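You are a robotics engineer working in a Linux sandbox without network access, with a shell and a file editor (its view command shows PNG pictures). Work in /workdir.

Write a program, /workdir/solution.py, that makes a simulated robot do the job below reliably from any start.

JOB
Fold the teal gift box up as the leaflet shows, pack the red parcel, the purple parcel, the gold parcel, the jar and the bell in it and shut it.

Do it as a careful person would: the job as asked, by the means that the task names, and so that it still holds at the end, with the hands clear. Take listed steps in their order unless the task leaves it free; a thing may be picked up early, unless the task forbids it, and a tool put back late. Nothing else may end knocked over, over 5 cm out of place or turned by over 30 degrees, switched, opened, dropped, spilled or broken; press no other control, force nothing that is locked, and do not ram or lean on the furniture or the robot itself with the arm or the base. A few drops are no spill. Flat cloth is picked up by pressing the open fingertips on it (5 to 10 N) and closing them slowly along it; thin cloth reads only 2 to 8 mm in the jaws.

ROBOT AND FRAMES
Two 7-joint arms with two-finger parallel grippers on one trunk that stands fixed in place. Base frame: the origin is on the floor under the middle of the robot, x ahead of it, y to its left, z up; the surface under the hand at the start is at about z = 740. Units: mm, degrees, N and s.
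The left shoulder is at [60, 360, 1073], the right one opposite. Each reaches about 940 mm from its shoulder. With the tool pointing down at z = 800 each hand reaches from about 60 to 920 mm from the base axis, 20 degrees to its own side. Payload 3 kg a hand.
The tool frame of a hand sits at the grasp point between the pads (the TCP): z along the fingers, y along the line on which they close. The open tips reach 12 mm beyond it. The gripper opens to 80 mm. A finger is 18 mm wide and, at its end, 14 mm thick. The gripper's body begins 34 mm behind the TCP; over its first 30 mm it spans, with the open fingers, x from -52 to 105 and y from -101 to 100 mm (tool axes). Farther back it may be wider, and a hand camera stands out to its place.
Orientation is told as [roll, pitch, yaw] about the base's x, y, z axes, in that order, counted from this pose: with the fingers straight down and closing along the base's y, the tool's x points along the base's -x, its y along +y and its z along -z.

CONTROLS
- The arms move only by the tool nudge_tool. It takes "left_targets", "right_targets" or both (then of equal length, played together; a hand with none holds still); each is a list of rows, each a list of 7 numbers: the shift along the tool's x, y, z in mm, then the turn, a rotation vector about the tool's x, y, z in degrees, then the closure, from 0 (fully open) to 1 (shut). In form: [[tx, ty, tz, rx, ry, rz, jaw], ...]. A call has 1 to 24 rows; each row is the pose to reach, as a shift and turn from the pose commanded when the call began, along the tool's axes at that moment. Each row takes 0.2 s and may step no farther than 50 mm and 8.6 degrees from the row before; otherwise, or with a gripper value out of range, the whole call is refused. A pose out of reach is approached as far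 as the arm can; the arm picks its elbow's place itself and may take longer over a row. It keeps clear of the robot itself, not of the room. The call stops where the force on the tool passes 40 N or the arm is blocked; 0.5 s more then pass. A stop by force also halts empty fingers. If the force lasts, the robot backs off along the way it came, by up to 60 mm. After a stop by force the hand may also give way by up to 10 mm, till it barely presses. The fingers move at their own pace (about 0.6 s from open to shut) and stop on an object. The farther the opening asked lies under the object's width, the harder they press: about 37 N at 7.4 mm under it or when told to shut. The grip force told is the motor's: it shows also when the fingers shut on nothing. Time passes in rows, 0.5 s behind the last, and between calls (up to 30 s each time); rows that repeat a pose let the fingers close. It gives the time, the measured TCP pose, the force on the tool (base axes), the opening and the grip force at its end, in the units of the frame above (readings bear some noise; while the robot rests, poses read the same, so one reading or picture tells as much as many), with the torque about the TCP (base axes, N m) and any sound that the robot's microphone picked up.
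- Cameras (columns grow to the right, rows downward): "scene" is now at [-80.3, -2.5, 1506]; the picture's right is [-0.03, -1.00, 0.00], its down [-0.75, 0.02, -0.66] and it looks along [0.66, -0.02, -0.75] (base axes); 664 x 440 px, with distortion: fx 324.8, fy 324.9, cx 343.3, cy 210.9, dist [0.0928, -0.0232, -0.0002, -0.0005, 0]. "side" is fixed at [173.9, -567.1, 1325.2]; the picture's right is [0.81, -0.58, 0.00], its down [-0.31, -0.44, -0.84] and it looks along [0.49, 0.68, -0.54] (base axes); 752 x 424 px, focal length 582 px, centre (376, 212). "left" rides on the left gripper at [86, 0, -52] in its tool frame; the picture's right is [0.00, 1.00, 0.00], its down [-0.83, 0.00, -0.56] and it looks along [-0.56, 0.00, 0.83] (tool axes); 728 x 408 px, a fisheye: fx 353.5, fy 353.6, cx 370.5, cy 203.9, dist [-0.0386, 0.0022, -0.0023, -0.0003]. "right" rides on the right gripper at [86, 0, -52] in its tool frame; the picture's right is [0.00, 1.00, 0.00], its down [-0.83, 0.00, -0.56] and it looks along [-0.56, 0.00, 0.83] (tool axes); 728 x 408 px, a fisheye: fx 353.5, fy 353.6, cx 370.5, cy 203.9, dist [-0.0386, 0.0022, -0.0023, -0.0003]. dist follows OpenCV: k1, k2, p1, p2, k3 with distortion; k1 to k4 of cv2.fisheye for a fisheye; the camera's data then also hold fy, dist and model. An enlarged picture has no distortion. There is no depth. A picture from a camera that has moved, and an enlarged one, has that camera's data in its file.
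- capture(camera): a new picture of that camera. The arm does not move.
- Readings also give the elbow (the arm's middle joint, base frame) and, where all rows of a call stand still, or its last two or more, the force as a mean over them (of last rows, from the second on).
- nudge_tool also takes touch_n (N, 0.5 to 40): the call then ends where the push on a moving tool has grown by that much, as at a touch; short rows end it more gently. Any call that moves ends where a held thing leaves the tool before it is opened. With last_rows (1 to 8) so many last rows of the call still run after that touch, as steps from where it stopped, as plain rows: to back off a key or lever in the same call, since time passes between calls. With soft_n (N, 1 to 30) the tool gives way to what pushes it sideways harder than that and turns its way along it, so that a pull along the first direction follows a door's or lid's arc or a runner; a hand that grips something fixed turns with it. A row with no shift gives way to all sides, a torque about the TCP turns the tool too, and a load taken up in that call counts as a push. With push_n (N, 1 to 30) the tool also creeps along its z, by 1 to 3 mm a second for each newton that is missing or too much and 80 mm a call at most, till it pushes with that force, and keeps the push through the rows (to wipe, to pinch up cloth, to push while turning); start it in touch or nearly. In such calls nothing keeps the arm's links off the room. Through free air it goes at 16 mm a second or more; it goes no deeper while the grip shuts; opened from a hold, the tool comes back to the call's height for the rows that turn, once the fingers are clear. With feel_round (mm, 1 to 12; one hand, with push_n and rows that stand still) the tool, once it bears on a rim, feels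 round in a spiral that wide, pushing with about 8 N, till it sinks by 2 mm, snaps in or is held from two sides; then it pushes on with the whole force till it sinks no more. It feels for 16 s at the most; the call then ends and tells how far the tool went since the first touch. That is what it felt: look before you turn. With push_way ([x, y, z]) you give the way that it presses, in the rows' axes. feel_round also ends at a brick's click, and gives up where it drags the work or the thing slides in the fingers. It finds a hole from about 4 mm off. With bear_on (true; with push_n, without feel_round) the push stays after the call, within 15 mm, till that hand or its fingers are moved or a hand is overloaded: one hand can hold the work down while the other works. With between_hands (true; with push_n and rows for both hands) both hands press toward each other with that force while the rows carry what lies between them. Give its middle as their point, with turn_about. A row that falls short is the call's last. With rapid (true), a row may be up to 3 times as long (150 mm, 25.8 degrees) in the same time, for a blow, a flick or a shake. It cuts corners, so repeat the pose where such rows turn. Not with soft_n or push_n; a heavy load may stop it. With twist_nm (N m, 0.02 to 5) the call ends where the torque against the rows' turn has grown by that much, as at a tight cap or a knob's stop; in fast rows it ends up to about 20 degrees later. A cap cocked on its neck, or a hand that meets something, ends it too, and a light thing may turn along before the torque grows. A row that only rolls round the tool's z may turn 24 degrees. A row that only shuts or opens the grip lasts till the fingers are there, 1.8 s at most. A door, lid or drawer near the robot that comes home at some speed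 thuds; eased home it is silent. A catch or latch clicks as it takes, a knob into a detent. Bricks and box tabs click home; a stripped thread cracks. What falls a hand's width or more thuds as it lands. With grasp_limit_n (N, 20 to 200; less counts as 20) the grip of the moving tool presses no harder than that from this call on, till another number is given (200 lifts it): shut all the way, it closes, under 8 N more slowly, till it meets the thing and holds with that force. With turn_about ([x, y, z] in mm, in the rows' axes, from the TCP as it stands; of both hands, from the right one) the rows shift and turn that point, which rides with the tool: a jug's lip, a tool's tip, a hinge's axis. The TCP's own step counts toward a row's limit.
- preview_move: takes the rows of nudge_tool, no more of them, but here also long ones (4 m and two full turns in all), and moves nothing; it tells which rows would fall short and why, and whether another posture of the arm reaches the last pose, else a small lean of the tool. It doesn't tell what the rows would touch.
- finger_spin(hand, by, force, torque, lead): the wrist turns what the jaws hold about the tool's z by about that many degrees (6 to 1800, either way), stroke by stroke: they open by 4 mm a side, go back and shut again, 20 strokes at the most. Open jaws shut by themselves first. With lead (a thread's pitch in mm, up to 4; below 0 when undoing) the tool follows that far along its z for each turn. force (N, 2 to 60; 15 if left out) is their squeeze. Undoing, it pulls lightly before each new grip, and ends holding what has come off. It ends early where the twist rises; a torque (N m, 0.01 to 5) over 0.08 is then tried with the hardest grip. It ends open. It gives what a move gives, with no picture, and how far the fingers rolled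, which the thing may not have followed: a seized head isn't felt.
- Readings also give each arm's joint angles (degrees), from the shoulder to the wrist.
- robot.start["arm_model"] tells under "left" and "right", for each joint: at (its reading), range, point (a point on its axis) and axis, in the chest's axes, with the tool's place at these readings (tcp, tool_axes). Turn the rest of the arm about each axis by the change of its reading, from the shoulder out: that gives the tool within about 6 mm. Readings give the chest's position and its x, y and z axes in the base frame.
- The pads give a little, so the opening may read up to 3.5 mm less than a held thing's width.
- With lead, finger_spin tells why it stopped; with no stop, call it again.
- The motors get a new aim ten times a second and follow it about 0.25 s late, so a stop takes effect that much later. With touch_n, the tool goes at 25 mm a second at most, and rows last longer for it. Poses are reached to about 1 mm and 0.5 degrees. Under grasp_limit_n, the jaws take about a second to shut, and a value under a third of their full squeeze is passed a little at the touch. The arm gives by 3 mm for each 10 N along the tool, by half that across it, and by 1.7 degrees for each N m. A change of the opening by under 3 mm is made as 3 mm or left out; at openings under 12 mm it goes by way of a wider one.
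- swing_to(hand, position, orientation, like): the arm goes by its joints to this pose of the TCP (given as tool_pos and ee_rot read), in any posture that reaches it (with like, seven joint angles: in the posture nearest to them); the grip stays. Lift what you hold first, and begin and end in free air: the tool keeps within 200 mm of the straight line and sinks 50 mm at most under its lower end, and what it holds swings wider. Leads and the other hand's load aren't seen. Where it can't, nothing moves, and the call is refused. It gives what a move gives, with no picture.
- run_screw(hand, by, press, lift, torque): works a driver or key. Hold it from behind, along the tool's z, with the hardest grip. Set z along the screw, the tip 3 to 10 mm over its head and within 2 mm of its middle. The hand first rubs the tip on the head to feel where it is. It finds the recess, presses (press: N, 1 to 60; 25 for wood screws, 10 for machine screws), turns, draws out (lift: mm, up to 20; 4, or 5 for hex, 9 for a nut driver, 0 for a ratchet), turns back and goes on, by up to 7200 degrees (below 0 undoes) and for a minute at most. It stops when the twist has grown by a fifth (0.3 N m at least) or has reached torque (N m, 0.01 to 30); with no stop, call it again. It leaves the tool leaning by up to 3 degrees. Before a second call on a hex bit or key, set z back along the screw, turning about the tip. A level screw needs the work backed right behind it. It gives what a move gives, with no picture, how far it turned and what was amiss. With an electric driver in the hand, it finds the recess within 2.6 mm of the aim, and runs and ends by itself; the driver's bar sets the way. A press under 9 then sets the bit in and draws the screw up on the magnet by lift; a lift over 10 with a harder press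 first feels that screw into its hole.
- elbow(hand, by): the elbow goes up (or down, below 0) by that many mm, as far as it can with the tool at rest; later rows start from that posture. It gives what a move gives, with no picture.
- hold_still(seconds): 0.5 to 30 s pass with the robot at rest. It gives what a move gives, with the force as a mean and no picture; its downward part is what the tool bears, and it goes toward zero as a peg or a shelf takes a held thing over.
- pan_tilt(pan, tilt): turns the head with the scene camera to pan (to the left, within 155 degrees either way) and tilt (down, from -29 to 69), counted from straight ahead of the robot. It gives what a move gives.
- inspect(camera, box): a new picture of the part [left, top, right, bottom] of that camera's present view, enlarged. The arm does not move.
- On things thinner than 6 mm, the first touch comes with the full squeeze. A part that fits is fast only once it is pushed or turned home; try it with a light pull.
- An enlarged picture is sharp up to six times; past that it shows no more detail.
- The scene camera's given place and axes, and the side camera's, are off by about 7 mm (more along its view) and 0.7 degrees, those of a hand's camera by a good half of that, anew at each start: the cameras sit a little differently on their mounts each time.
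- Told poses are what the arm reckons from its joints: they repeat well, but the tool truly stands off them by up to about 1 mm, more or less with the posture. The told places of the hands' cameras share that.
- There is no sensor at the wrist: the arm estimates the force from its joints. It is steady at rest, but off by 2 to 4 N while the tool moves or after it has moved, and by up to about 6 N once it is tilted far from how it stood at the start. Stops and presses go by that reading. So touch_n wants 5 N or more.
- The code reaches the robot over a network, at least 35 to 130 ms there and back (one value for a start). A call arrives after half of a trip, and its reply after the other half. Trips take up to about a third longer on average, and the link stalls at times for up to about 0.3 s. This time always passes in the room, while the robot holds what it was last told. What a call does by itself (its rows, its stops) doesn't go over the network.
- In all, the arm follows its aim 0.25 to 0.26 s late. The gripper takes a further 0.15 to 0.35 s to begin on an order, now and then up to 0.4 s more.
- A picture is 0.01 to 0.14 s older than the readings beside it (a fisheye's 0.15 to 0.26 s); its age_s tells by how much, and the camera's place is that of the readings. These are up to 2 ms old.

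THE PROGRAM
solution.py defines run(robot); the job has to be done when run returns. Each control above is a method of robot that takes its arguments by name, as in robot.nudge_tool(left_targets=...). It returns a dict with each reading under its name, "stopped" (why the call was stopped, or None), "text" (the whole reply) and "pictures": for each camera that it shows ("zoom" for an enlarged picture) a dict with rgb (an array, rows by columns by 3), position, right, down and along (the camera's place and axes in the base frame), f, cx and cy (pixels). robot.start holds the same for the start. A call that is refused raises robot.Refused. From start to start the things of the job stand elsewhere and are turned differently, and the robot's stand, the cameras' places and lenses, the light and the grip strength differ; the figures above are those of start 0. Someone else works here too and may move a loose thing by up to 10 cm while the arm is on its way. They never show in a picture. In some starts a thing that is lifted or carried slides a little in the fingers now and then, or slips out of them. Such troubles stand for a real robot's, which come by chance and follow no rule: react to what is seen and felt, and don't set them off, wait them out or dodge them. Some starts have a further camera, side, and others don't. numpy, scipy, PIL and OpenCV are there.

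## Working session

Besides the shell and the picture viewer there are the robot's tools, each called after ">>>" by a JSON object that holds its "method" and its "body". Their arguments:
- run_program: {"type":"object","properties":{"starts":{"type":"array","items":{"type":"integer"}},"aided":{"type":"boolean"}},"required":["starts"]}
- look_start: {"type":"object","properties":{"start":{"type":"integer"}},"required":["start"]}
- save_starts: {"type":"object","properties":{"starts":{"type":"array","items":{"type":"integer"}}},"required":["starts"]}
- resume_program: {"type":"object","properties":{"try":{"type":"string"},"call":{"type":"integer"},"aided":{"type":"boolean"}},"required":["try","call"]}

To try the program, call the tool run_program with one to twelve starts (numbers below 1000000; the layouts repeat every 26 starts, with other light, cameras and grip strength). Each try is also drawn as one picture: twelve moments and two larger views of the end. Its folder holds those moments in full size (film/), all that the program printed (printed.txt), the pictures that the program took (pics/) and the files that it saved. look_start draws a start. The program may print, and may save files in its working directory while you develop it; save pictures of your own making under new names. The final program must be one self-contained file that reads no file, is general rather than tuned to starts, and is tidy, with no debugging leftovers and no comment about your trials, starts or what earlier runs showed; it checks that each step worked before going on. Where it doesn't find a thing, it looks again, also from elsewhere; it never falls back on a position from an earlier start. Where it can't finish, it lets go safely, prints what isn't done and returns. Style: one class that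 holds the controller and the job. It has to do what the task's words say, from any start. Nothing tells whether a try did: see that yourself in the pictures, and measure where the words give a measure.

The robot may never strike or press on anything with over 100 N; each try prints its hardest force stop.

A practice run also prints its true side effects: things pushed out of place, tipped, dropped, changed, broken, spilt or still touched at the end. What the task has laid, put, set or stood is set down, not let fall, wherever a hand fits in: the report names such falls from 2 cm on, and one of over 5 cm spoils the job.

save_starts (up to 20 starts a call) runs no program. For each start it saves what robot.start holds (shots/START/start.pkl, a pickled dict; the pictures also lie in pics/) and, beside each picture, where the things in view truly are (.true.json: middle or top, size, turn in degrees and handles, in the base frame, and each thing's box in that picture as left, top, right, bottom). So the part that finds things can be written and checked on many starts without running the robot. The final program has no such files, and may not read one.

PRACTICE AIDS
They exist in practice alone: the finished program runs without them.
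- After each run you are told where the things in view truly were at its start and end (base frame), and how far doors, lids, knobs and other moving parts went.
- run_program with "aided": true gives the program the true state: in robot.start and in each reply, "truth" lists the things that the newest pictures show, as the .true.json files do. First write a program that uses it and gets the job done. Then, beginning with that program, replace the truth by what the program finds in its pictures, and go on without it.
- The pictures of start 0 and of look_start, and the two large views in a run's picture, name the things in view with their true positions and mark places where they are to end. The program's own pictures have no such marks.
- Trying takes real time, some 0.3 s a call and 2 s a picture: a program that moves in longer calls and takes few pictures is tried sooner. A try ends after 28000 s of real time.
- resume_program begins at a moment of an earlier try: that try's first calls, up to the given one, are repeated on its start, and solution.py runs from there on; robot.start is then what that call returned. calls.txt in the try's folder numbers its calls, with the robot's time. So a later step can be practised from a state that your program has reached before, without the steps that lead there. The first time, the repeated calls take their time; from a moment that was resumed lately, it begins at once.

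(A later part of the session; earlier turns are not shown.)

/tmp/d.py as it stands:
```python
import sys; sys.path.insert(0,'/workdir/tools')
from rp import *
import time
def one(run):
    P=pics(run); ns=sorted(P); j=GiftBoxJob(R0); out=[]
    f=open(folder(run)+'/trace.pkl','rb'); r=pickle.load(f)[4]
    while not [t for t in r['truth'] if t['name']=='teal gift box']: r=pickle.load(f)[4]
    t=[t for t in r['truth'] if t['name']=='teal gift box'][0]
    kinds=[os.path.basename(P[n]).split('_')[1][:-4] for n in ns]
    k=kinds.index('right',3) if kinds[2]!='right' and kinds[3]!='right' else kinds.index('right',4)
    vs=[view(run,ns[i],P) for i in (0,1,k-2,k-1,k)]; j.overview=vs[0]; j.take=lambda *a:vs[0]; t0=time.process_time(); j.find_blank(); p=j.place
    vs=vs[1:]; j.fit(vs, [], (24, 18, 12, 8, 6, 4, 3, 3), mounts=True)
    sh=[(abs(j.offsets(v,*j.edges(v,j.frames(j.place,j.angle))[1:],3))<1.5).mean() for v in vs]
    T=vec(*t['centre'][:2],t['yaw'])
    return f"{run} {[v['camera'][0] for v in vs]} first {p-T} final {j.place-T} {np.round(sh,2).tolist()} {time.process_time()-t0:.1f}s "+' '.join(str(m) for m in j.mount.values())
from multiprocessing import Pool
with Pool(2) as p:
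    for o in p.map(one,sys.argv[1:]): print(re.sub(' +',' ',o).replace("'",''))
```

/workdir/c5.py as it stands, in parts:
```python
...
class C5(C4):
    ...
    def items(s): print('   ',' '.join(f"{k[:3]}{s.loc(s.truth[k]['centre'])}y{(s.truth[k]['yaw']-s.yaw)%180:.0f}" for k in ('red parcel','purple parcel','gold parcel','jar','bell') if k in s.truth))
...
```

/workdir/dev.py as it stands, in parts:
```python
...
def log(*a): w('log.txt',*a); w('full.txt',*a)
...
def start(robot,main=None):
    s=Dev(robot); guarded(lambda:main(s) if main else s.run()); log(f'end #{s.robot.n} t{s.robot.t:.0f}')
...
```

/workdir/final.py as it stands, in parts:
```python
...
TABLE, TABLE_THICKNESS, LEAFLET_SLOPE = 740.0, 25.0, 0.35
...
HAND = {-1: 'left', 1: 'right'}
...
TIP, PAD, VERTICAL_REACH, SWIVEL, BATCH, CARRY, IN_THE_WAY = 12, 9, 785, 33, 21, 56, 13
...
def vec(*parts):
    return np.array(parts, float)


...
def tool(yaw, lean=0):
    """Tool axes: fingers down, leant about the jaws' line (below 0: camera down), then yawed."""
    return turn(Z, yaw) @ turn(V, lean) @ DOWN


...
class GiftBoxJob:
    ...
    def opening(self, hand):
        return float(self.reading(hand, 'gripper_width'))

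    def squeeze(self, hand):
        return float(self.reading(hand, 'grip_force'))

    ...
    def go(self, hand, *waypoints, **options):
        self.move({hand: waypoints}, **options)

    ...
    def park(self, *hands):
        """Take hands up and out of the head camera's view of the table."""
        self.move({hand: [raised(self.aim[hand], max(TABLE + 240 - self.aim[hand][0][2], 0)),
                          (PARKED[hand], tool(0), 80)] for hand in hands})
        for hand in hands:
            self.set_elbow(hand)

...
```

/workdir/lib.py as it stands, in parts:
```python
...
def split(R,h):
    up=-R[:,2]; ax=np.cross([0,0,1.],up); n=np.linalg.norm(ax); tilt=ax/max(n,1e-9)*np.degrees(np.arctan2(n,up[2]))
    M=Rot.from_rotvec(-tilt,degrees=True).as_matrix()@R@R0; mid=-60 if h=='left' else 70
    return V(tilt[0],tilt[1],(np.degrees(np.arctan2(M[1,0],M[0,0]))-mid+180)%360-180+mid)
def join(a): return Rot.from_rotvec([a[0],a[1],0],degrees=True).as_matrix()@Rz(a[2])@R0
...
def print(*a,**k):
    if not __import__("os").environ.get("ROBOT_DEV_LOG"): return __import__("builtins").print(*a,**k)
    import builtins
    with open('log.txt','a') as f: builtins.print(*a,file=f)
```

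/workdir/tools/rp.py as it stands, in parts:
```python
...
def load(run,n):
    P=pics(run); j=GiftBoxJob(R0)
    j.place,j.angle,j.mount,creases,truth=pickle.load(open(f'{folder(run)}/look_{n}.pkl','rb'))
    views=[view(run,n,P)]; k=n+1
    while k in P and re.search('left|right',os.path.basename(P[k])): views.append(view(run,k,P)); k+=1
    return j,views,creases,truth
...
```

```bash
cd /workdir; export OMP_NUM_THREADS=1 OPENBLAS_NUM_THREADS=1; python /tmp/d.py 77_35 77_36 77_64; ls runs/077_start35/pics | head -30; cat tools/rp.py
```

```text
77_35 [s, l, l, r] first [-4. -6. 0.6] final [ 1.1 -2.1 0.1] [0.84, 0.88, 0.9, 0.0] 1.7s [-6.2 -6.5 5.9 0. 0.1 -0.2] [-3.6 -0.9 1.4 0.2 0.2 0.4] [0. 0. 0. 0. 0. 0.]
77_36 [s, l, l, r] first [-10.5 5.7 0.8] final [ 1.3 -2.3 0.2] [0.85, 0.93, 0.88, 0.79] 1.7s [-0.2 -7.9 7.4 0.2 0.4 -0. ] [ 3.2 -4.2 7.9 -0.1 -0.1 0.6] [-0. -0.2 -0. 0.1 0.3 0.4]
77_64 [s, l, l, r] first [-18.5 -18.5 0.6] final [-2. -1.2 -0.1] [0.85, 0.76, 0.92, 0.55] 1.7s [ -2.4 -13.3 -0.1 0.2 -0.4 0.7] [ 3.4 -1.2 -5. -0.4 0. 0.2] [ 2.2 0.4 1.2 -0.4 0.7 0.2]
000_left.json
000_left.png
000_right.json
000_right.png
000_scene.json
000_scene.png
000_side.json
000_side.png
005_scene.json
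005_scene.png
006_zoom.json
006_zoom.png
008_left.json
008_left.png
011_left.json
011_left.png
012_right.json
012_right.png
018_scene.json
018_scene.png
019_zoom.json
019_zoom.png
021_left.json
021_left.png
024_left.json
024_left.png
025_right.json
025_right.png
033_scene.json
033_scene.png
"""Offline replay helpers: load(run, look_n) -> job, views ; draw(job, views) -> image"""
import sys,glob,pickle,os,re
sys.path.insert(0,'/workdir')
import numpy as np, cv2, importlib
import final
from final import *
np.set_printoptions(precision=1,suppress=True,linewidth=200)
def folder(run):
    a,b=run.split('_'); return f'/workdir/runs/{int(a):03d}_start{b}'
class R0:
    start=pickle.load(open(sorted(glob.glob('/workdir/shots/*/start.pkl'))[0],'rb'))
def pics(run):
    d=folder(run); ns=[int(x) for x in open(d+'/views.txt').read().split()]
    ps=[p for p in sorted(glob.glob(d+'/pics/*.png'),key=lambda p:int(os.path.basename(p).split('_')[0])) if not os.path.basename(p).startswith('000')]
    return dict(zip(ns,ps))
def view(run,n,P=None):
    P=P or pics(run); v=pickle.load(open(f'{folder(run)}/view_{n}.pkl','rb'))
    v['rgb']=cv2.imread(P[n])[...,::-1].copy(); return GiftBoxJob.as_view(v['camera'],v)
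def load(run,n):
    P=pics(run); j=GiftBoxJob(R0)
    j.place,j.angle,j.mount,creases,truth=pickle.load(open(f'{folder(run)}/look_{n}.pkl','rb'))
    views=[view(run,n,P)]; k=n+1
    while k in P and re.search('left|right',os.path.basename(P[k])): views.append(view(run,k,P)); k+=1
    return j,views,creases,truth
def draw(j,views,name,scale=1):
    out=[]
    for v in views:
        im=np.ascontiguousarray(v['rgb'][...,::-1]); fr=j.frames(j.place,j.angle)
        idx,p,a=j.edges(v,fr); g=j.offsets(v,p,a,3); px=j.project(v,p)
        for q,x in zip(px,g): cv2.circle(im,tuple(int(c) for c in q),2,(0,255,0) if abs(x)<1.5 else (0,0,255),-1)
        cv2.putText(im,f"{(abs(g)<1.5).sum()}/{len(g)}",(5,20),0,0.7,(255,255,255),2)
        out.append(cv2.resize(im,None,fx=408*scale/im.shape[0],fy=408*scale/im.shape[0],interpolation=cv2.INTER_AREA))
    im=np.hstack(out)
    if name: cv2.imwrite(name,im)
    return im
if __name__=='__main__':
    rows=[]
    for a in sys.argv[1:]:
        run,n=a.split(':'); j,views,creases,truth=load(run,int(n)); sh=j.match_box(views,creases or {}); print(a,sh,j.place,{k:round(v) for k,v in j.angle.items() if k in('back wall','lid','flap','left wing','right wing')})
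        rows.append(draw(j,views,None,0.8))
    W=max(r.shape[1] for r in rows); cv2.imwrite('/workdir/view/rp.png',np.vstack([np.pad(r,((0,0),(0,W-r.shape[1]),(0,0))) for r in rows]))
```

```bash
cd /workdir; W=170 ./f 77_21 305 340; echo; W=170 ./f 77_72 380 410
```

```text
#305 t494 slide:819 R(62 -71 97) F(2 1 -1) w21.2 g0 WT81 RF90 IW98 FW89 RS92 RB89 LF90 BW39 LS92
#306 t500 park:602 L(-349 -67 310) F(3 -0 1) w79.4 g0 R(731 -67 310) F(1 1 -0) w79.6 g0 LS92 LF90 LW52
#307 t502 set_elbow:597 R(733 -67 310) F(1 -1 -1) w79.6 g0 LS92 LF90 LW52
 #308 look (547 191 -90) d(1 -0 -0) sh0.44 err(-0.8 -0.4 -0.4) 
 #311 see red parcel scene off1 (548 -84 165) err (0 2) 2
 #311 see purple parcel scene off2 (648 -213 164) err (2 2) -6
 #311 see gold parcel scene off0 (791 -70 30) err (-1 1) -3
 #311 see jar scene off1 (528 -217 56) err (2 2) -11
 #311 see bell scene off1 (681 -83 31) err (-3 6) 7
#312 t505 hover_present:1270 R(732 -62 310) F(1 -1 -1) w79.6 g0 LS92 LF90 LW52
#313 t508 hover_present:1274 R(275 3 150) F(2 0 1) w79.6 g0 RS92 RW52 RB89 RF90 WT81 IW98
 #314 see red parcel right off3 (549 -85 163) err (1 1) -0
#315 t510 pick:1325 R(276 4 64) F(2 0 -0) w71.6 g0 RS92 RB89 RF90 RW52 WT81 IW98 FW89
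 #316 see red parcel right off1 (548 -84 162) err (-0 2) -1
#317 t512 lower:560 R(276 4 31) F(0 1 1) w71.6 g0 RS92 RB89 RF90 RW52 IW98 WT81 FW89
#318 t514 pick:1331 R(276 4 31) F(0 1 1) w55.6 g0 RS92 RB89 RF90 RW52 IW98 WT81 FW89
#319 t515 pick:1332 R(276 4 31) F(1 1 1) w41.4 g19 RS92 RB89 RF90 RW52 IW98 WT81 FW89
 #319 pick:1332 STOP row 3 (right hand): the held thing left the tool
#320 t516 pick:1332 R(276 4 31) F(1 1 1) w46.3 g0 RS92 RB89 RF90 RW52 IW98 WT81 FW89
#321 t518 back_off:615 R(276 4 152) F(1 1 -2) w54.2 g0 RS92 RW52 RB89 RF90 WT81 IW98
#321 t518 pack_presents 
#322 t522 park:602 L(-349 -69 310) F(0 1 2) w79.4 g0 R(732 -63 308) F(-0 0 0) w80.0 g0 LS92 LF90 LW52
 #323 look (547 191 -90) d(0 -0 -0) sh0.43 err(-0.7 -0.4 -0.4) 
 #326 see red parcel scene off8 (551 -82 169) err (3 3) 6
 #326 see purple parcel scene off2 (647 -212 165) err (1 3) -5
 #326 see gold parcel scene off0 (791 -70 30) err (-1 1) -3
 #326 see jar scene off2 (530 -218 53) err (4 1) -14
 #326 see bell scene off0 (681 -83 31) err (-3 6) 7
#327 t524 hover_present:1270 R(731 -62 308) F(1 0 0) w80.0 g0 LS92 LF90 LW52
#328 t528 hover_present:1274 R(273 7 150) F(1 -0 -0) w80.0 g0 RS92 RW52 RB89 RF90 WT81 IW98
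 #329 see red parcel right off6 (549 -84 163) err (1 1) 0
#330 t530 pick:1325 R(275 5 63) F(1 1 -0) w72.0 g0 RS92 RB89 RF90 RW52 WT81 IW98 FW89
 #331 see red parcel right off2 (551 -85 162) err (3 0) -1
#332 t532 lower:560 R(274 5 30) F(1 1 1) w72.0 g0 RS92 RB89 RF90 RW52 IW98 WT81 FW89
#333 t534 pick:1331 R(274 5 30) F(2 1 1) w56.0 g0 RS92 RB89 RF90 RW52 IW98 WT81 FW89
#334 t535 pick:1332 R(274 5 30) F(2 1 1) w46.0 g0 RS92 RB89 RF90 RW52 IW98 WT81 FW89
#335 t538 back_off:615 R(275 5 151) F(-0 1 1) w54.0 g0 RS92 RW52 RB89 RF90 WT81 IW98
#335 t538 pack_presents 
#336 t542 park:602 L(-349 -70 309) F(-0 2 1) w79.4 g0 R(731 -60 311) F(-0 0 -0) w80.0 g0 LS92 LF90 LW52
 #337 look (547 191 -90) d(0 -0 -0) sh0.42 err(-0.6 -0.5 -0.4) 
 #340 see red parcel scene off7 (546 -81 169) err (-2 3) 6
 #340 see purple parcel scene off2 (648 -213 164) err (2 2) -6
 #340 see gold parcel scene off3 (791 -71 32) err (-1 -0) -1
 #340 see jar scene off1 (529 -217 50) err (3 2) -17
 #340 see bell scene off4 (682 -87 32) err (-2 2) 8

 #380 see gold parcel right off1 (885 -185 151) err (0 0) -0
#381 t638 lower:560 R(318 233 31) F(-0 -1 1) w71.9 g0 RW52 RB90 RS92 LID0
#382 t640 pick:1331 R(319 233 31) F(-0 -1 1) w56.1 g0 RW52 RB90 RS92 LID0
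#383 t642 pick:1332 R(319 233 31) F(0 0 3) w48.6 g10 RW52 RB90 RS92
#384 t644 pick:1334 R(319 233 87) F(-2 -2 -1) w47.1 g5 RW52 RB90 RS92 FL59
#385 t646 set_aside:1372 R(267 96 49) F(1 -1 0) w46.9 g5 RW52 RB90 RS92 RF90 BW39 LID0 FL59
#386 t648 lower:560 R(267 97 33) F(0 1 5) w47.1 g5 RW52 RB90 RS92 RF90 BW39 LID0
#387 t651 set_aside:1375 R(267 96 120) F(0 -1 -1) w66.0 g0 RW52 RS92 RB90 RF90 LID0 BW39 FL59
#388 t652 hover_present:1270 R(268 97 149) F(-2 -1 -1) w66.0 g0 RW52 RS92 RB90 RF90 LID0 FL59 BW39
#389 t653 hover_present:1274 R(267 100 150) F(-1 -0 0) w79.9 g0 RW52 RB90 RS92 RF90 LID0 FL59 BW39
 #390 see gold parcel right off4 (752 -131 153) err (2 -0) -0
#391 t655 pick:1325 R(265 104 64) F(-1 1 2) w71.9 g0 RW52 RB90 RS92 RF90 BW39 LID0 FL59
 #392 see gold parcel right off0 (751 -131 152) err (1 -0) -1
#393 t658 lower:560 R(265 104 31) F(-1 0 3) w71.9 g0 RW52 RB90 RS92 RF90 BW39 LID0 FL59
#394 t659 pick:1331 R(265 104 31) F(-1 -0 3) w55.9 g0 RW52 RB90 RS92 RF90 BW39 LID0 FL59
#395 t661 pick:1332 R(265 104 32) F(-0 -0 3) w44.4 g18 RW52 RB90 RS92 RF90 BW39 LID0 FL59
 #395 pick:1332 STOP row 3 (right hand): the held thing left the tool
#396 t662 pick:1332 R(265 104 32) F(-0 -1 4) w44.2 g18 RW52 RB90 RS92 RF90 BW39 LID0 FL59
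#397 t664 back_off:615 R(266 104 150) F(0 2 1) w52.1 g0 RW52 RB90 RS92 RF90 LID0 FL59 BW39
#397 t664 pack_presents 
#398 t668 park:602 L(-404 -173 310) F(1 1 0) w79.4 g0 R(676 -166 310) F(-2 -0 -1) w80.1 g0 LF90 LS92
#399 t670 set_elbow:597 R(677 -165 310) F(-3 1 1) w80.1 g0 LF90 LS92
 #400 look (650 135 -90) d(-0 0 -0) sh0.89 err(-0.2 -0.7 -0.5) 
 #401 see gold parcel scene off7 (747 -126 156) err (-3 5) 3
 #401 see jar scene off1 (617 -191 56) err (4 0) 87
 #401 see bell scene off1 (777 -211 37) err (-1 3) -63
#402 t671 hover_present:1270 R(677 -165 310) F(-4 1 2) w80.1 g0 LF90 LS92
#403 t675 hover_present:1274 R(261 99 150) F(1 -1 0) w80.1 g0 RW52 RB90 RS92 RF90 LID0 FL59 BW39
 #404 see gold parcel right off8 (752 -131 152) err (2 -0) -1
#405 t676 pick:1325 R(266 104 65) F(1 1 -0) w71.9 g0 RW52 RB90 RS92 RF90 BW39 LID0 FL59
 #406 see gold parcel right off1 (752 -131 152) err (2 0) -1
#407 t679 lower:560 R(266 104 31) F(1 2 2) w71.9 g0 RW52 RB90 RS92 RF90 BW39 LID0 FL59
#408 t681 pick:1331 R(266 104 31) F(1 2 2) w56.1 g0 RW52 RB90 RS92 RF90 BW39 LID0 FL59
#409 t687 pick:1332 R(266 104 31) F(1 2 2) w46.2 g1 RW52 RB90 RS92 RF90 BW39 LID0 FL59
#410 t689 back_off:615 R(266 104 151) F(0 -1 -0) w54.3 g0 RW52 RB90 RS92 RF90 LID0 FL59 BW39
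#410 t689 pack_presents 
```

```bash
cd /workdir; cat > /tmp/t.py <<'EOF'
import sys,pickle
sys.path.insert(0,'/workdir/tools')
import numpy as np
np.set_printoptions(precision=2,suppress=True,linewidth=200)
a,b=sys.argv[1].split('_'); f=open(f'/workdir/runs/{int(a):03d}_start{b}/trace.pkl','rb')
while True:
    try: n,tag,name,k,r=pickle.load(f)
    except EOFError: break
    if int(sys.argv[2])<=n<=int(sys.argv[3]):
        print('#',n,tag,name,{x:(np.array(y)[:,6].round(3).tolist() if 'targets' in x else y) for x,y in k.items()})
        if len(sys.argv)>4:
            print(r['text'][:int(sys.argv[4])])
            for t in r.get('truth') or []:
                if len(sys.argv)>5 and t['name']==sys.argv[5]: print(t)
EOF
python /tmp/t.py 77_21 318 320 1200 'red parcel'; cat runs/077_start21/printed.txt | tail -5
```

```text
# 318 pick:1331 nudge_tool {'right_targets': [0.3, 0.3]}
time_s: 513.7
left_tool_pos: [479.6, 540.6, 1049.6]
left_ee_rot: [-0.1, 0.0, -0.1]
left_wrist_force: [0.1, -0.6, 1.6]
left_mean force: [0.02, -0.6, 1.51]
left_moment: [-0.16, 0.05, 0.18]
left_gripper_width: 79.4
left_grip_force: 0.0
left_joint angles: [-19.4, -14.2, -3.7, 137.6, -1.0, 56.5, -22.6]
left_elbow: [61.0, 366.0, 1400.0]
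right_tool_pos: [548.7, -85.2, 770.9]
right_ee_rot: [-0.2, 0.2, -17.2]
right_wrist_force: [0.7, -0.5, 1.2]
right_mean force: [0.68, -0.52, 1.21]
right_moment: [0.34, 0.18, 0.08]
right_gripper_width: 55.6
right_grip_force: 0.0
right_joint angles: [10.5, 34.4, 17.0, 122.2, -21.8, 26.5, 61.7]
right_elbow: [295.1, -292.0, 1288.9]
right joints allow a turn about the tool's z of: [110.0, -300.0]
chest position: [0.1, 0.0, 1073.0]
chest axes: [[1.0, 0.0, 0.0], [0.0, 1.0, 0.0], [0.0, 0.0, 1.0]]
head pan, tilt: [2.0, 45.8]
{'name': 'red parcel', 'centre': [548.0, -86.0, 757.0], 'size': [101.0, 50.0, 34.0], 'yaw': 163.0, 'tilt': 0, 'foot_top_z': [740.0, 774.0]}
# 319 pick:1332 nudge_tool {'right_targets': [0.425, 0.425, 0.425]}
time_s: 515.0
left_tool_pos: [479.6, 540.6, 1049.5]
left_ee_rot: [-0.1, 0.0, -0.1]
left_wrist_force: [0.1, -0.6, 1.6]
left_mean force: [0.05, -0.57, 1.47]
left_moment: [-0.17, 0.05, 0.18]
left_gripper_width: 79.4
left_grip_force: 0.0
left_joint angles: [-19.4, -14.2, -3.7, 137.6, -1.0, 56.5, -22.6]
left_elbow: [61.0, 366.0, 1400.0]
right_tool_pos: [548.6, -85.2, 771.3]
right_ee_rot: [-0.2, 0.1, -17.3]
right_wrist_force: [0.7, -1.0, 1.0]
right_mean force: [0.57, -0.72, 1.59]
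right_moment: [0.41, 0.15, 0.09]
right_gripper_width: 41.4
right_grip_force: 19.4
right_joint angles: [10.6, 34.3, 17.0, 122.2, -21.8, 26.5, 61.7]
right_elbow: [295.1, -292.0, 1288.9]
right joints allow a turn about the tool's z of: [110.0, -300.0]
chest position: [0.1, 0.0, 1073.0]
chest axes: [[1.0, 0.0, 0.0], [0.0, 1.0, 0.0], [0.0, 0.0, 1.0]]
head pan, tilt: [2.0, 45.8]
stopped in row 3 (right hand): the held thing left the tool; the commanded pose is now the measured one
{'name': 'red parcel', 'centre': [548.0, -85.0, 757.0], 'size': [101.0, 50.0, 34.0], 'yaw': 163.0, 'tilt': 0, 'foot_top_z': [740.0, 774.0]}
# 320 pick:1332 nudge_tool {'right_targets': [0.425]}
time_s: 515.8
left_tool_pos: [479.6, 540.5, 1049.6]
left_ee_rot: [-0.1, 0.0, -0.1]
left_wrist_force: [0.0, -0.6, 1.4]
left_moment: [-0.16, 0.03, 0.18]
left_gripper_width: 79.4
left_grip_force: 0.1
left_joint angles: [-19.4, -14.2, -3.7, 137.6, -1.0, 56.5, -22.6]
left_elbow: [61.0, 366.0, 1400.0]
right_tool_pos: [548.7, -85.3, 771.3]
right_ee_rot: [-0.2, 0.1, -17.3]
right_wrist_force: [0.6, -1.1, 1.2]
right_moment: [0.42, 0.19, 0.08]
right_gripper_width: 46.3
right_grip_force: 0.0
right_joint angles: [10.5, 34.3, 17.0, 122.2, -21.8, 26.5, 61.7]
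right_elbow: [295.1, -292.0, 1288.9]
right joints allow a turn about the tool's z of: [110.0, -300.0]
chest position: [0.1, 0.0, 1073.0]
chest axes: [[1.0, 0.0, 0.0], [0.0, 1.0, 0.0], [0.0, 0.0, 1.0]]
head pan, tilt: [2.0, 45.8]
{'name': 'red parcel', 'centre': [548.0, -85.0, 757.0], 'size': [101.0, 50.0, 34.0], 'yaw': 163.0, 'tilt': 0, 'foot_top_z': [740.0, 774.0]}
```

```bash
cd /workdir; grep -h -E "pick:133[0-9]" runs/07[0-9]_start*/full.txt | grep -v STOP | sed 's/.*pick:\([0-9]*\).* w\([0-9.]*\) g\([0-9-]*\).*/\1 \2 \3/' | awk '$3>0' | sort | uniq -c | awk '{printf "%s:%s/%s(%s) ",$2,$3,$4,$1} END{print ""}' | cut -c1-3000
```

```text
1331:17.6/1(1) 1332:10.2/24(1) 1332:10.4/19(1) 1332:10.5/22(1) 1332:10.5/24(1) 1332:10.5/25(1) 1332:10.7/20(1) 1332:39.0/13(1) 1332:39.3/11(1) 1332:39.8/16(1) 1332:40.0/14(1) 1332:40.0/17(1) 1332:40.1/17(1) 1332:41.4/19(1) 1332:44.2/17(1) 1332:44.2/18(1) 1332:44.4/18(1) 1332:46.2/1(2) 1332:47.1/4(1) 1332:47.1/6(1) 1332:47.2/6(1) 1332:47.3/7(1) 1332:47.5/10(1) 1332:47.5/5(1) 1332:47.5/7(1) 1332:47.5/8(1) 1332:47.6/9(1) 1332:47.9/16(1) 1332:48.0/12(1) 1332:48.0/13(1) 1332:48.1/10(2) 1332:48.1/11(1) 1332:48.1/12(5) 1332:48.1/13(1) 1332:48.2/10(2) 1332:48.2/9(3) 1332:48.3/10(2) 1332:48.4/8(1) 1332:48.4/9(1) 1332:48.6/10(1) 1334:10.2/24(1) 1334:10.4/19(1) 1334:10.5/23(1) 1334:10.5/25(1) 1334:10.5/26(1) 1334:10.7/20(1) 1334:39.0/14(1) 1334:39.3/11(1) 1334:39.8/17(1) 1334:40.0/15(1) 1334:40.0/17(1) 1334:40.1/17(1) 1334:45.1/5(2) 1334:45.5/2(1) 1334:45.8/2(2) 1334:47.1/5(1) 1334:47.2/6(1) 1334:47.2/8(1) 1334:47.5/10(1) 1334:47.5/8(1) 1334:47.9/16(1) 1334:48.0/11(1) 1334:48.0/14(1) 1334:48.1/10(1) 1334:48.1/11(3) 1334:48.1/12(4) 1334:48.1/13(1) 1334:48.2/10(2) 1334:48.2/9(3) 1334:48.3/10(2) 1334:48.4/9(2) 
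```

```bash
cd /workdir; cat > /tmp/grip.py <<'EOF'
import sys,pickle,glob
import numpy as np
for d in sorted(glob.glob('/workdir/runs/0[6-9][0-9]_start*')):
    try: f=open(d+'/trace.pkl','rb')
    except: continue
    out=[]; full=[]; prev=None
    while True:
        try: n,tag,name,k,r=pickle.load(f)
        except Exception: break
        if name!='nudge_tool': continue
        for h in('left','right'):
            t=k.get(h+'_targets')
            if not t: continue
            c=80*(1-t[-1][6]); w=r[h+'_gripper_width']; g=r[h+'_grip_force']
            if c<0.1 and g>20: full.append(g)
            if tag.startswith('pick') and 44<c<48 and prev and prev[0]>50: out.append(f'[{prev[1]-prev[0]:+.1f} {w:.1f}/{g:.0f} {r["time_s"]-prev[2]:.1f}s]')
            elif tag.startswith('pick') and 44<c<48 and out: out[-1]=out[-1][:-1]+f' {w:.1f}/{g:.0f}]'
            prev=(c,w,r['time_s'])
    if out: print(d[-12:].split('/')[-1],f'full {np.median(full) if full else 0:.0f}',' '.join(out[:5]))
EOF
python /tmp/grip.py | cut -c1-200
```

```text
075_start0 full 37 [-0.3 48.2/10 1.5s 48.2/10] [+0.0 48.2/10 1.6s 48.2/10] [+0.0 48.2/11 1.4s 48.2/11]
075_start4 full 30 [+0.0 48.1/11 1.6s 48.1/11] [+0.0 48.1/11 1.8s 48.1/11] [+0.0 48.1/11 1.4s 44.6/0] [+0.0 48.1/10 1.3s 48.1/11] [+0.0 48.1/11 1.4s 48.1/11]
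075_start9 full 36 [-0.1 47.9/11 2.3s 47.9/12] [-0.1 47.9/14 1.3s 47.9/15]
076_start10 full 21 [-0.1 48.1/10 1.5s 48.1/10] [-0.1 48.1/9 1.5s 48.1/8] [-0.1 48.1/10 1.6s 48.1/9] [+0.0 46.9/0 1.3s]
076_start2 full 29 [-0.2 48.3/9 1.4s 48.3/9] [-0.1 48.1/10 1.6s 48.1/11] [-0.1 48.1/10 1.6s 48.1/10] [+0.1 46.9/0 1.4s]
076_start29 full 25 [-0.3 48.3/7 1.4s 48.3/7] [-0.1 48.3/7 1.6s 48.3/7] [-0.1 48.3/9 1.8s 48.3/9] [+0.0 46.9/0 1.4s]
076_start33 full 20 [-0.1 48.3/9 2.0s 48.3/8] [-0.1 48.3/9 1.4s 48.3/9] [+0.1 50.6/17 2.1s 48.3/8] [-0.1 47.4/5 1.6s 47.4/6] [+0.0 46.9/0 1.3s]
076_start34 full 32 [+0.0 48.4/8 1.6s 48.4/8] [+0.0 48.4/8 1.6s 48.4/8] [+0.0 48.4/8 1.4s 48.4/8] [-0.1 47.0/0 1.4s]
076_start38 full 41 [-0.5 48.1/12 1.5s 48.1/12] [+0.0 48.1/12 1.6s 48.1/11] [+0.0 47.9/15 1.7s 47.4/9] [+0.0 47.4/6 1.5s 47.4/6] [-0.2 47.3/6 1.4s 47.3/6]
076_start5 full 29 [+0.2 48.2/7 1.6s 48.2/7] [+0.2 48.2/7 1.6s 48.2/7] [+0.2 48.2/7 1.6s 48.2/7] [+0.0 47.2/0 1.4s]
076_start9 full 36 [-0.4 47.9/12 1.9s 47.9/12] [-0.1 47.9/15 1.8s 47.9/15] [-0.1 47.3/9 2.2s 47.3/10] [+0.1 46.9/0 1.4s]
077_start1 full 43 [+0.2 47.5/10 2.0s 47.5/10] [+0.2 47.9/16 1.4s 47.9/16] [-0.2 47.5/8 1.6s 47.5/8] [-0.6 45.7/0 1.4s] [-0.6 45.7/0 1.6s]
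077_start13 full 42 [+0.1 48.1/12 1.8s 48.1/12]
077_start17 full 34 [-0.4 48.3/10 1.7s 48.3/10] [+0.1 48.1/13 1.5s 48.1/12] [+0.1 48.3/10 1.6s 48.3/10] [+0.0 47.0/0 1.3s]
077_start19 full 27 [-0.1 48.1/10 1.8s 48.1/11] [-0.4 48.1/10 1.5s 48.1/10] [-0.1 48.1/12 1.8s 48.1/11] [-0.1 48.1/11 2.0s 48.1/11] [-0.1 47.1/0 1.4s]
077_start21 full 39 [-0.4 41.4/19 1.3s 46.3/0] [+0.0 46.0/0 1.6s] [+0.0 46.0/0 1.6s] [+0.0 46.0/0 1.6s] [+0.0 46.0/0 1.6s]
077_start28 full 38 [-0.5 48.2/10 1.6s 48.2/10] [+0.0 48.2/9 1.4s 48.2/9] [+0.0 48.2/9 1.6s 48.2/9] [+0.0 47.0/0 1.4s]
077_start36 full 29 [-0.1 48.1/12 1.6s 48.1/12] [-0.1 48.1/12 1.4s 48.1/13] [-0.1 48.1/12 1.6s 48.1/12] [-0.1 47.0/0 1.3s]
077_start64 full 35 [-0.2 48.0/13 1.3s 48.0/14] [+0.2 48.0/12 1.4s 48.0/11] [+0.2 47.6/9 2.1s 47.2/8] [+0.2 47.2/6 1.4s 47.2/6] [+0.2 47.2/0 1.4s]
077_start72 full 22 [+0.1 48.4/9 2.2s 48.4/9] [-0.3 48.2/10 1.7s 48.2/10] [-0.3 48.4/8 1.4s 48.4/9] [+0.1 48.2/9 1.6s 48.2/9] [+0.1 48.6/10 2.4s 47.1/5]
```

```bash
cd /workdir; cat > solution.py <<'EOF'
import sys; sys.path.insert(0,'/workdir')
from dev import *
def main(s):
    s.park(*HAND); s.robot.capture(camera='scene')
    T=dict(s.robot.truth)
    def series(name,width,height,plans,yaw):
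        c=T[name]['centre']; R=tool(yaw)
        P=lambda o,h=height:(vec(c[0],c[1],TABLE+h+TIP),R,o)
        s.go(1,P(70,150),P(70,60),P(width+6),P(width+6))
        for plan,count in plans:
            out=[]
            for i in range(count):
                o=''
                for w in plan:
                    s.go(1,P(w),P(w),P(w)); o+=f'{s.opening(1):.1f}/{s.squeeze(1):.0f} ' if w<width else ''
                out.append(o.strip()); s.go(1,P(width+6),P(width+6))
            log(name,plan,' | '.join(out))
        s.go(1,P(70),P(70),P(70,150))
    series('jar',41,17,[((37,),30),((40.2,37),20),((38.5,),20)],0)
    y=(T['purple parcel']['yaw']+90)%180-90
    series('purple parcel',50,19,[((47.5,),30),((50.2,47),20),((49.2,46),20)],y)
def run(robot): start(robot,main)
EOF
```

```text
(no output)
```

>>> {"method": "run_program", "body": {"starts": [21], "aided": true}}

```text
start 21: the program ran to its end; ended at 542 s after 349 calls; force stops 0; side effects: wish parcel purple broken; picture: runs/078_start21/film.png
truly, at the start (base frame, mm): teal gift box middle [656.0, 169.0, 741.0], turned -29.0 degrees; red parcel middle [548.0, -86.0, 757.0], turned 163.0 degrees; teal gift box inside top [657.0, 171.0, 743.0], turned -29.0 degrees; purple parcel middle [646.0, -215.0, 757.0], turned -10.0 degrees; gold parcel middle [792.0, -71.0, 757.0], turned -147.0 degrees; jar middle [526.0, -219.0, 756.0], turned -113.0 degrees; bell middle [684.0, -89.0, 757.0], turned 24.0 degrees; teal gift box left side middle [530.0, 238.0, 741.0], turned to 0.0 degrees (shut 90.0, open 0.0); teal gift box left back ear middle [576.0, 323.0, 741.0], turned to 0.0 degrees (shut 90.0, open 0.0); teal gift box left front ear middle [482.0, 151.0, 741.0],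 turned to -0.0 degrees (shut 90.0, open 0.0); teal gift box back wall middle [703.0, 254.0, 741.0], turned to -0.0 degrees (shut 90.0, open 0.0); teal gift box front wall middle [610.0, 84.0, 741.0], turned to -0.0 degrees (shut 90.0, open 0.0); teal gift box left lid wing middle [630.0, 401.0, 741.0], turned to 0.0 degrees (shut 90.0, open 0.0); teal gift box wall top middle [597.0, 62.0, 741.0], turned to -0.0 degrees (shut 90.0, open 0.0); teal gift box inner wall middle [585.0, 39.0, 741.0], turned to 0.0 degrees (shut 90.0, open 0.0); teal gift box lid middle [747.0, 334.0, 741.0], turned to 0.0 degrees (shut 90.0, open 0.0)
truly, at the end (base frame, mm): teal gift box middle [656.0, 169.0, 741.0], turned -29.0 degrees; red parcel middle [548.0, -86.0, 757.0], turned 163.0 degrees; teal gift box inside top [657.0, 171.0, 743.0], turned -29.0 degrees; purple parcel middle [646.0, -215.0, 757.0], turned -10.0 degrees; gold parcel middle [792.0, -71.0, 757.0], turned -147.0 degrees; jar middle [526.0, -219.0, 757.0], turned -112.0 degrees; bell middle [684.0, -89.0, 757.0], turned 24.0 degrees; red saddle middle [648.0, -345.0, 760.0], turned -5.0 degrees; yellow seat middle [553.0, -345.0, 751.0], turned 3.0 degrees; red wheel with axle middle [648.0, -470.0, 768.0], turned -69.0 degrees; red wheel with axle middle [568.0, -470.0, 768.0], turned -69.0 degrees; wooden elephant middle [764.0, -452.0, 791.0], turned -86.0 degrees; teal gift box right front ear middle [735.0, 13.0, 741.0], turned to -0.0 degrees (shut 90.0, open 0.0); rattle middle [523.0, 665.0, 780.0], turned -90.0 degrees; teal gift box inner wall middle [585.0, 39.0, 741.0], turned to 0.0 degrees (shut 90.0, open 0.0); teal gift box wall top middle [597.0, 62.0, 741.0], turned to -0.0 degrees (shut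 90.0, open 0.0)
truly, parts that move: teal gift box left side turns from 90 (shut) to 0 (open) degrees: 0 at the start, 0 to 0 on the way, 0 at the end; teal gift box left back ear turns from 90 (shut) to 0 (open) degrees: 0 at the start, 0 to 0 on the way, 0 at the end; teal gift box left front ear turns from 90 (shut) to 0 (open) degrees: -0 at the start, -0 to -0 on the way, -0 at the end; teal gift box back wall turns from 90 (shut) to 0 (open) degrees: -0 at the start, -0 to -0 on the way, -0 at the end; teal gift box front wall turns from 90 (shut) to 0 (open) degrees: -0 at the start, -0 to -0 on the way, -0 at the end; teal gift box left lid wing turns from 90 (shut) to 0 (open) degrees: 0 at the start, 0 to 0 on the way, 0 at the end; teal gift box wall top turns from 90 (shut) to 0 (open) degrees: -0 at the start, -0 to -0 on the way, -0 at the end; teal gift box inner wall turns from 90 (shut) to 0 (open) degrees: 0 at the start, 0 to 0 on the way, 0 at the end
```

```bash
cd /workdir; cut -c1-700 runs/078_start21/log.txt
```

```text
jar (37,) 39.6/18 | 39.6/18 | 39.6/18 | 39.6/18 | 39.6/18 | 39.6/18 | 39.5/21 | 39.6/18 | 39.6/18 | 39.6/18 | 39.5/21 | 39.6/18 | 39.6/18 | 39.6/19 | 39.6/18 | 39.5/22 | 39.6/18 | 39.6/18 | 39.5/21 | 39.6/19 | 39.6/18 | 39.6/18 | 39.6/18 | 39.6/19 | 39.6/18 | 39.6/19 | 39.6/19 | 39.6/18 | 39.5/21 | 39.6/18
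jar (40.2, 37) 40.6/0 39.6/19 | 40.6/0 39.5/20 | 40.6/0 39.5/20 | 40.6/0 39.5/19 | 40.6/0 39.5/19 | 40.6/1 39.5/19 | 40.6/0 39.5/19 | 40.6/0 39.5/20 | 40.6/0 39.5/19 | 40.6/0 39.5/20 | 40.6/1 39.5/19 | 40.6/0 39.5/19 | 40.6/0 39.5/19 | 40.6/0 39.5/19 | 40.6/0 39.5/19 | 40.6/0 39.5/19 | 40.6/1 39.5/19 | 40.6/0 39.5/19 | 40.6/0 39.5/19 | 40.6/0 39.5/20
jar (38.5,) 39.8/11 | 39.8/11 | 39.8/10 | 39.8/11 | 39.8/10 | 39.8/10 | 39.8/10 | 39.8/10 | 39.8/10 | 39.8/11 | 39.8/11 | 39.8/11 | 39.8/10 | 39.8/10 | 39.8/11 | 39.8/10 | 39.8/10 | 39.8/10 | 39.8/10 | 39.8/11
  #172 - STOP stopped in row 3 (right hand): the held thing left the tool; the commanded pose is now the measured one
purple parcel (47.5,) 48.2/9 | 48.6/5 | 47.2/0 | 47.2/0 | 47.2/0 | 47.2/0 | 47.2/0 | 47.2/0 | 47.2/0 | 47.2/0 | 47.2/0 | 47.2/0 | 47.2/0 | 47.2/0 | 47.2/0 | 47.2/0 | 47.2/0 | 47.2/0 | 47.2/0 | 47.2/0 | 47.2/0 | 47.2/0 | 47.2/0 | 47.2/0 | 47.2/0 | 47.2/0 | 47.2/0 | 47.2/0 | 47.2/0 | 47.2/0
purple parcel (50.2, 47) 47.2/0 | 47.2/0 | 47.2/0 | 47.2/0 | 47.2/0 | 47.2/0 | 47.2/0 | 47.2/0 | 47.2/0 | 47.2/0 | 47.2/0 | 47.2/0 | 47.2/0 | 47.2/0 | 47.2/0 | 47.2/0 | 47.2/0 | 47.2/0 | 47.2/0 | 47.2/0
purple parcel (49.2, 46) 49.2/0 46.2/0 | 49.2/0 46.2/0 | 49.2/0 46.2/0 | 49.2/0 46.2/0 | 49.2/0 46.2/0 | 49.2/0 46.2/0 | 49.2/0 46.2/0 | 49.2/0 46.2/0 | 49.2/0 46.2/0 | 49.2/0 46.2/0 | 49.2/0 46.2/0 | 49.2/0 46.2/0 | 49.2/0 46.2/0 | 49.2/0 46.2/0 | 49.2/0 46.2/0 | 49.2/0 46.2/0 | 49.2/0 46.2/0 | 49.2/0 46.2/0 | 49.2/0 46.2/0 | 49.2/0 46.2/0
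end #349 t542
```

```bash
cd /workdir; python /tmp/t.py 78_21 165 176 2000 | grep -E "^#|time_s|right_gripper_width|right_grip_force|stopp|heard|right_wrist|right_tool_pos" | paste -sd' ' | sed 's/# /\n#/g; s/right_//g' | cut -c1-330; cat runs/078_start21/printed.txt | tail
```

```text
#165 - nudge_tool {'targets': [0.412, 0.412]} time_s: 289.5 tool_pos: [525.8, -219.1, 769.0] wrist_force: [1.0, -1.1, -0.5] gripper_width: 46.9 grip_force: 0.1 
#166 - nudge_tool {'targets': [0.125, 0.125, 0.125, 0.125, 0.125, 0.125]} time_s: 291.7 tool_pos: [525.8, -218.9, 902.4] wrist_force: [1.4, -1.5, 0.2] gripper_width: 70.0 grip_force: 0.1 
#167 - nudge_tool {'targets': [0.125, 0.125, 0.125, 0.125, 0.125, 0.125, 0.125, 0.3, 0.3, 0.3]} time_s: 294.2 tool_pos: [646.2, -214.8, 770.6] wrist_force: [-0.8, -0.9, -0.8] gripper_width: 55.9 grip_force: 0.0 
#168 - nudge_tool {'targets': [0.406, 0.406, 0.406]} time_s: 296.0 tool_pos: [646.1, -214.8, 770.8] wrist_force: [-0.6, -1.1, -0.4] gripper_width: 48.2 grip_force: 8.9 
#169 - nudge_tool {'targets': [0.3, 0.3]} time_s: 297.2 tool_pos: [646.1, -214.8, 770.8] wrist_force: [-0.6, -1.1, -0.7] gripper_width: 56.3 grip_force: 0.1 
#170 - nudge_tool {'targets': [0.406, 0.406, 0.406]} time_s: 298.8 tool_pos: [646.1, -214.8, 770.9] wrist_force: [-0.5, -1.0, -0.7] gripper_width: 48.6 grip_force: 5.2 
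#171 - nudge_tool {'targets': [0.3, 0.3]} time_s: 300.1 tool_pos: [646.1, -214.9, 770.9] wrist_force: [-0.5, -1.0, -0.6] gripper_width: 55.6 grip_force: 0.1 
#172 - nudge_tool {'targets': [0.406, 0.406, 0.406]} time_s: 302.2 tool_pos: [646.0, -214.9, 771.0] wrist_force: [0.0, -0.7, -1.2] gripper_width: 47.2 grip_force: 0.1 stopped in row 3 (right hand): the held thing left the tool; the commanded pose is now the measured one 
#173 - nudge_tool {'targets': [0.406]} time_s: 303.0 tool_pos: [646.0, -214.8, 771.1] wrist_force: [0.1, -0.7, -1.2] gripper_width: 47.2 grip_force: 0.0 
#174 - nudge_tool {'targets': [0.3, 0.3]} time_s: 304.4 tool_pos: [646.0, -214.8, 771.1] wrist_force: [0.0, -0.7, -1.2] gripper_width: 56.2 grip_force: 0.0 
#175 - nudge_tool {'targets': [0.406, 0.406, 0.406]} time_s: 305.9 tool_pos: [646.0, -214.8, 771.1] wrist_force: [0.0, -0.6, -1.1] gripper_width: 47.2 grip_force: 0.1 
#176 - nudge_tool {'targets': [0.3, 0.3]} time_s: 307.1 tool_pos: [646.1, -214.8, 771.1] wrist_force: [0.1, -0.7, -1.2] gripper_width: 56.2 grip_force: 0.0
```

```bash
cd /workdir; cat > /tmp/over.py <<'EOF'
import sys,pickle,glob
import numpy as np
N=0;odd=[]
for d in sorted(glob.glob('/workdir/runs/07[0-9]_start*')):
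    try: f=open(d+'/trace.pkl','rb')
    except: continue
    last={}
    while True:
        try: n,tag,name,k,r=pickle.load(f)
        except Exception: break
        if name!='nudge_tool': continue
        for h in('left','right'):
            t=k.get(h+'_targets')
            if not t: continue
            c=80*(1-t[-1][6]); w=r[h+'_gripper_width']; g=r[h+'_grip_force']
            if h in last and c<last[h]-2.9 and c>12:
                N+=1
                if w<c-0.9 or (g>3 and not tag.startswith(('pick','rock','lock','-','fold_ear'))): odd.append(f'{d[-11:]}#{n} {tag} {last[h]:.0f}->{c:.1f}: {w}/{g:.0f}')
            last[h]=c
print(N,len(odd)); print('\n'.join(odd[:40]))
EOF
python /tmp/over.py | sed 's/_start/_/' | paste -sd'|' | cut -c1-2500
```

```text
1289 26|/075_0#153 lock_front:917 37->23.0: 20.7/27|/075_2#152 lock_front:917 37->23.0: 21.8/6|/075_4#126 fold_ear:838 56->17.0: 14.1/1|/075_5#126 fold_ear:838 56->17.0: 14.8/1|/075_9#146 fold_ear:838 56->17.0: 14.6/0|/075_9#204 lock_front:917 37->23.0: 21.8/8|076_10#198 fold_ear:955 56->17.0: 15.4/1|076_10#240 fold_ear:955 56->17.0: 15.1/1|076_10#244 fold_ear:955 56->17.0: 9.2/2|/076_2#149 fold_ear:955 56->17.0: 14.3/1|076_27#197 fold_ear:955 56->17.0: 15.2/0|076_29#188 fold_ear:955 56->17.0: 14.5/1|076_34#156 fold_ear:955 56->17.0: 8.7/5|076_38#174 fold_ear:955 56->17.0: 14.8/1|076_38#178 fold_ear:955 56->17.0: 14.8/1|/076_5#256 lock_front:1052 37->30.0: 28.8/4|/076_9#168 fold_ear:955 56->17.0: 8.5/2|/077_1#154 fold_ear:984 56->17.0: 14.8/0|/077_1#251 lock_front:1082 30->23.0: 18.7/24|077_21#127 fold_ear:984 56->17.0: 14.6/1|077_21#319 pick:1332 56->46.0: 41.4/19|077_28#229 lock_front:1081 37->30.0: 29.0/3|077_64#190 fold_ear:984 56->17.0: 8.2/3|077_64#242 lock_front:1081 37->30.0: 28.5/4|077_72#395 pick:1332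 56->46.0: 44.4/18|077_72#421 pick:1332 56->46.0: 44.2/17
```

```bash
cd /workdir; cat > solution.py <<'EOF'
import sys; sys.path.insert(0,'/workdir')
from dev import *
from collections import Counter
def main(s):
    s.park(*HAND); s.robot.capture(camera='scene')
    T=dict(s.robot.truth)
    def series(name,plan,count,**opt):
        c=T[name]['centre']; R=tool((T[name]['yaw']+90)%180-90)
        if np.hypot(c[0]-60,c[1]+360)>790: log(name,'far'); return
        P=lambda o,h=19:(vec(c[0],c[1],TABLE+h+TIP),R,o)
        s.go(1,P(70,150),P(70,60),P(70),P(56),P(56))
        out=[]
        for i in range(count):
            s.go(1,*[P(w) for w in plan],P(plan[-1]),**opt); out.append(f'{s.opening(1):.1f}/{s.squeeze(1):.0f}')
            if s.squeeze(1)<1.5: break
            s.go(1,P(56))
        log(name,plan,opt,len(out),out[-1],' '.join(f'{k}x{v}' for k,v in Counter(out).most_common()))
        s.go(1,P(70),P(70),P(70,150))
    series('red parcel',(53.1,50.1,47.0),120)
    series('purple parcel',(52.6,49.55,46.5),120)
    series('gold parcel',(47,),60,grasp_limit_n=20)
def run(robot): start(robot,main)
EOF
```

```text
(no output)
```

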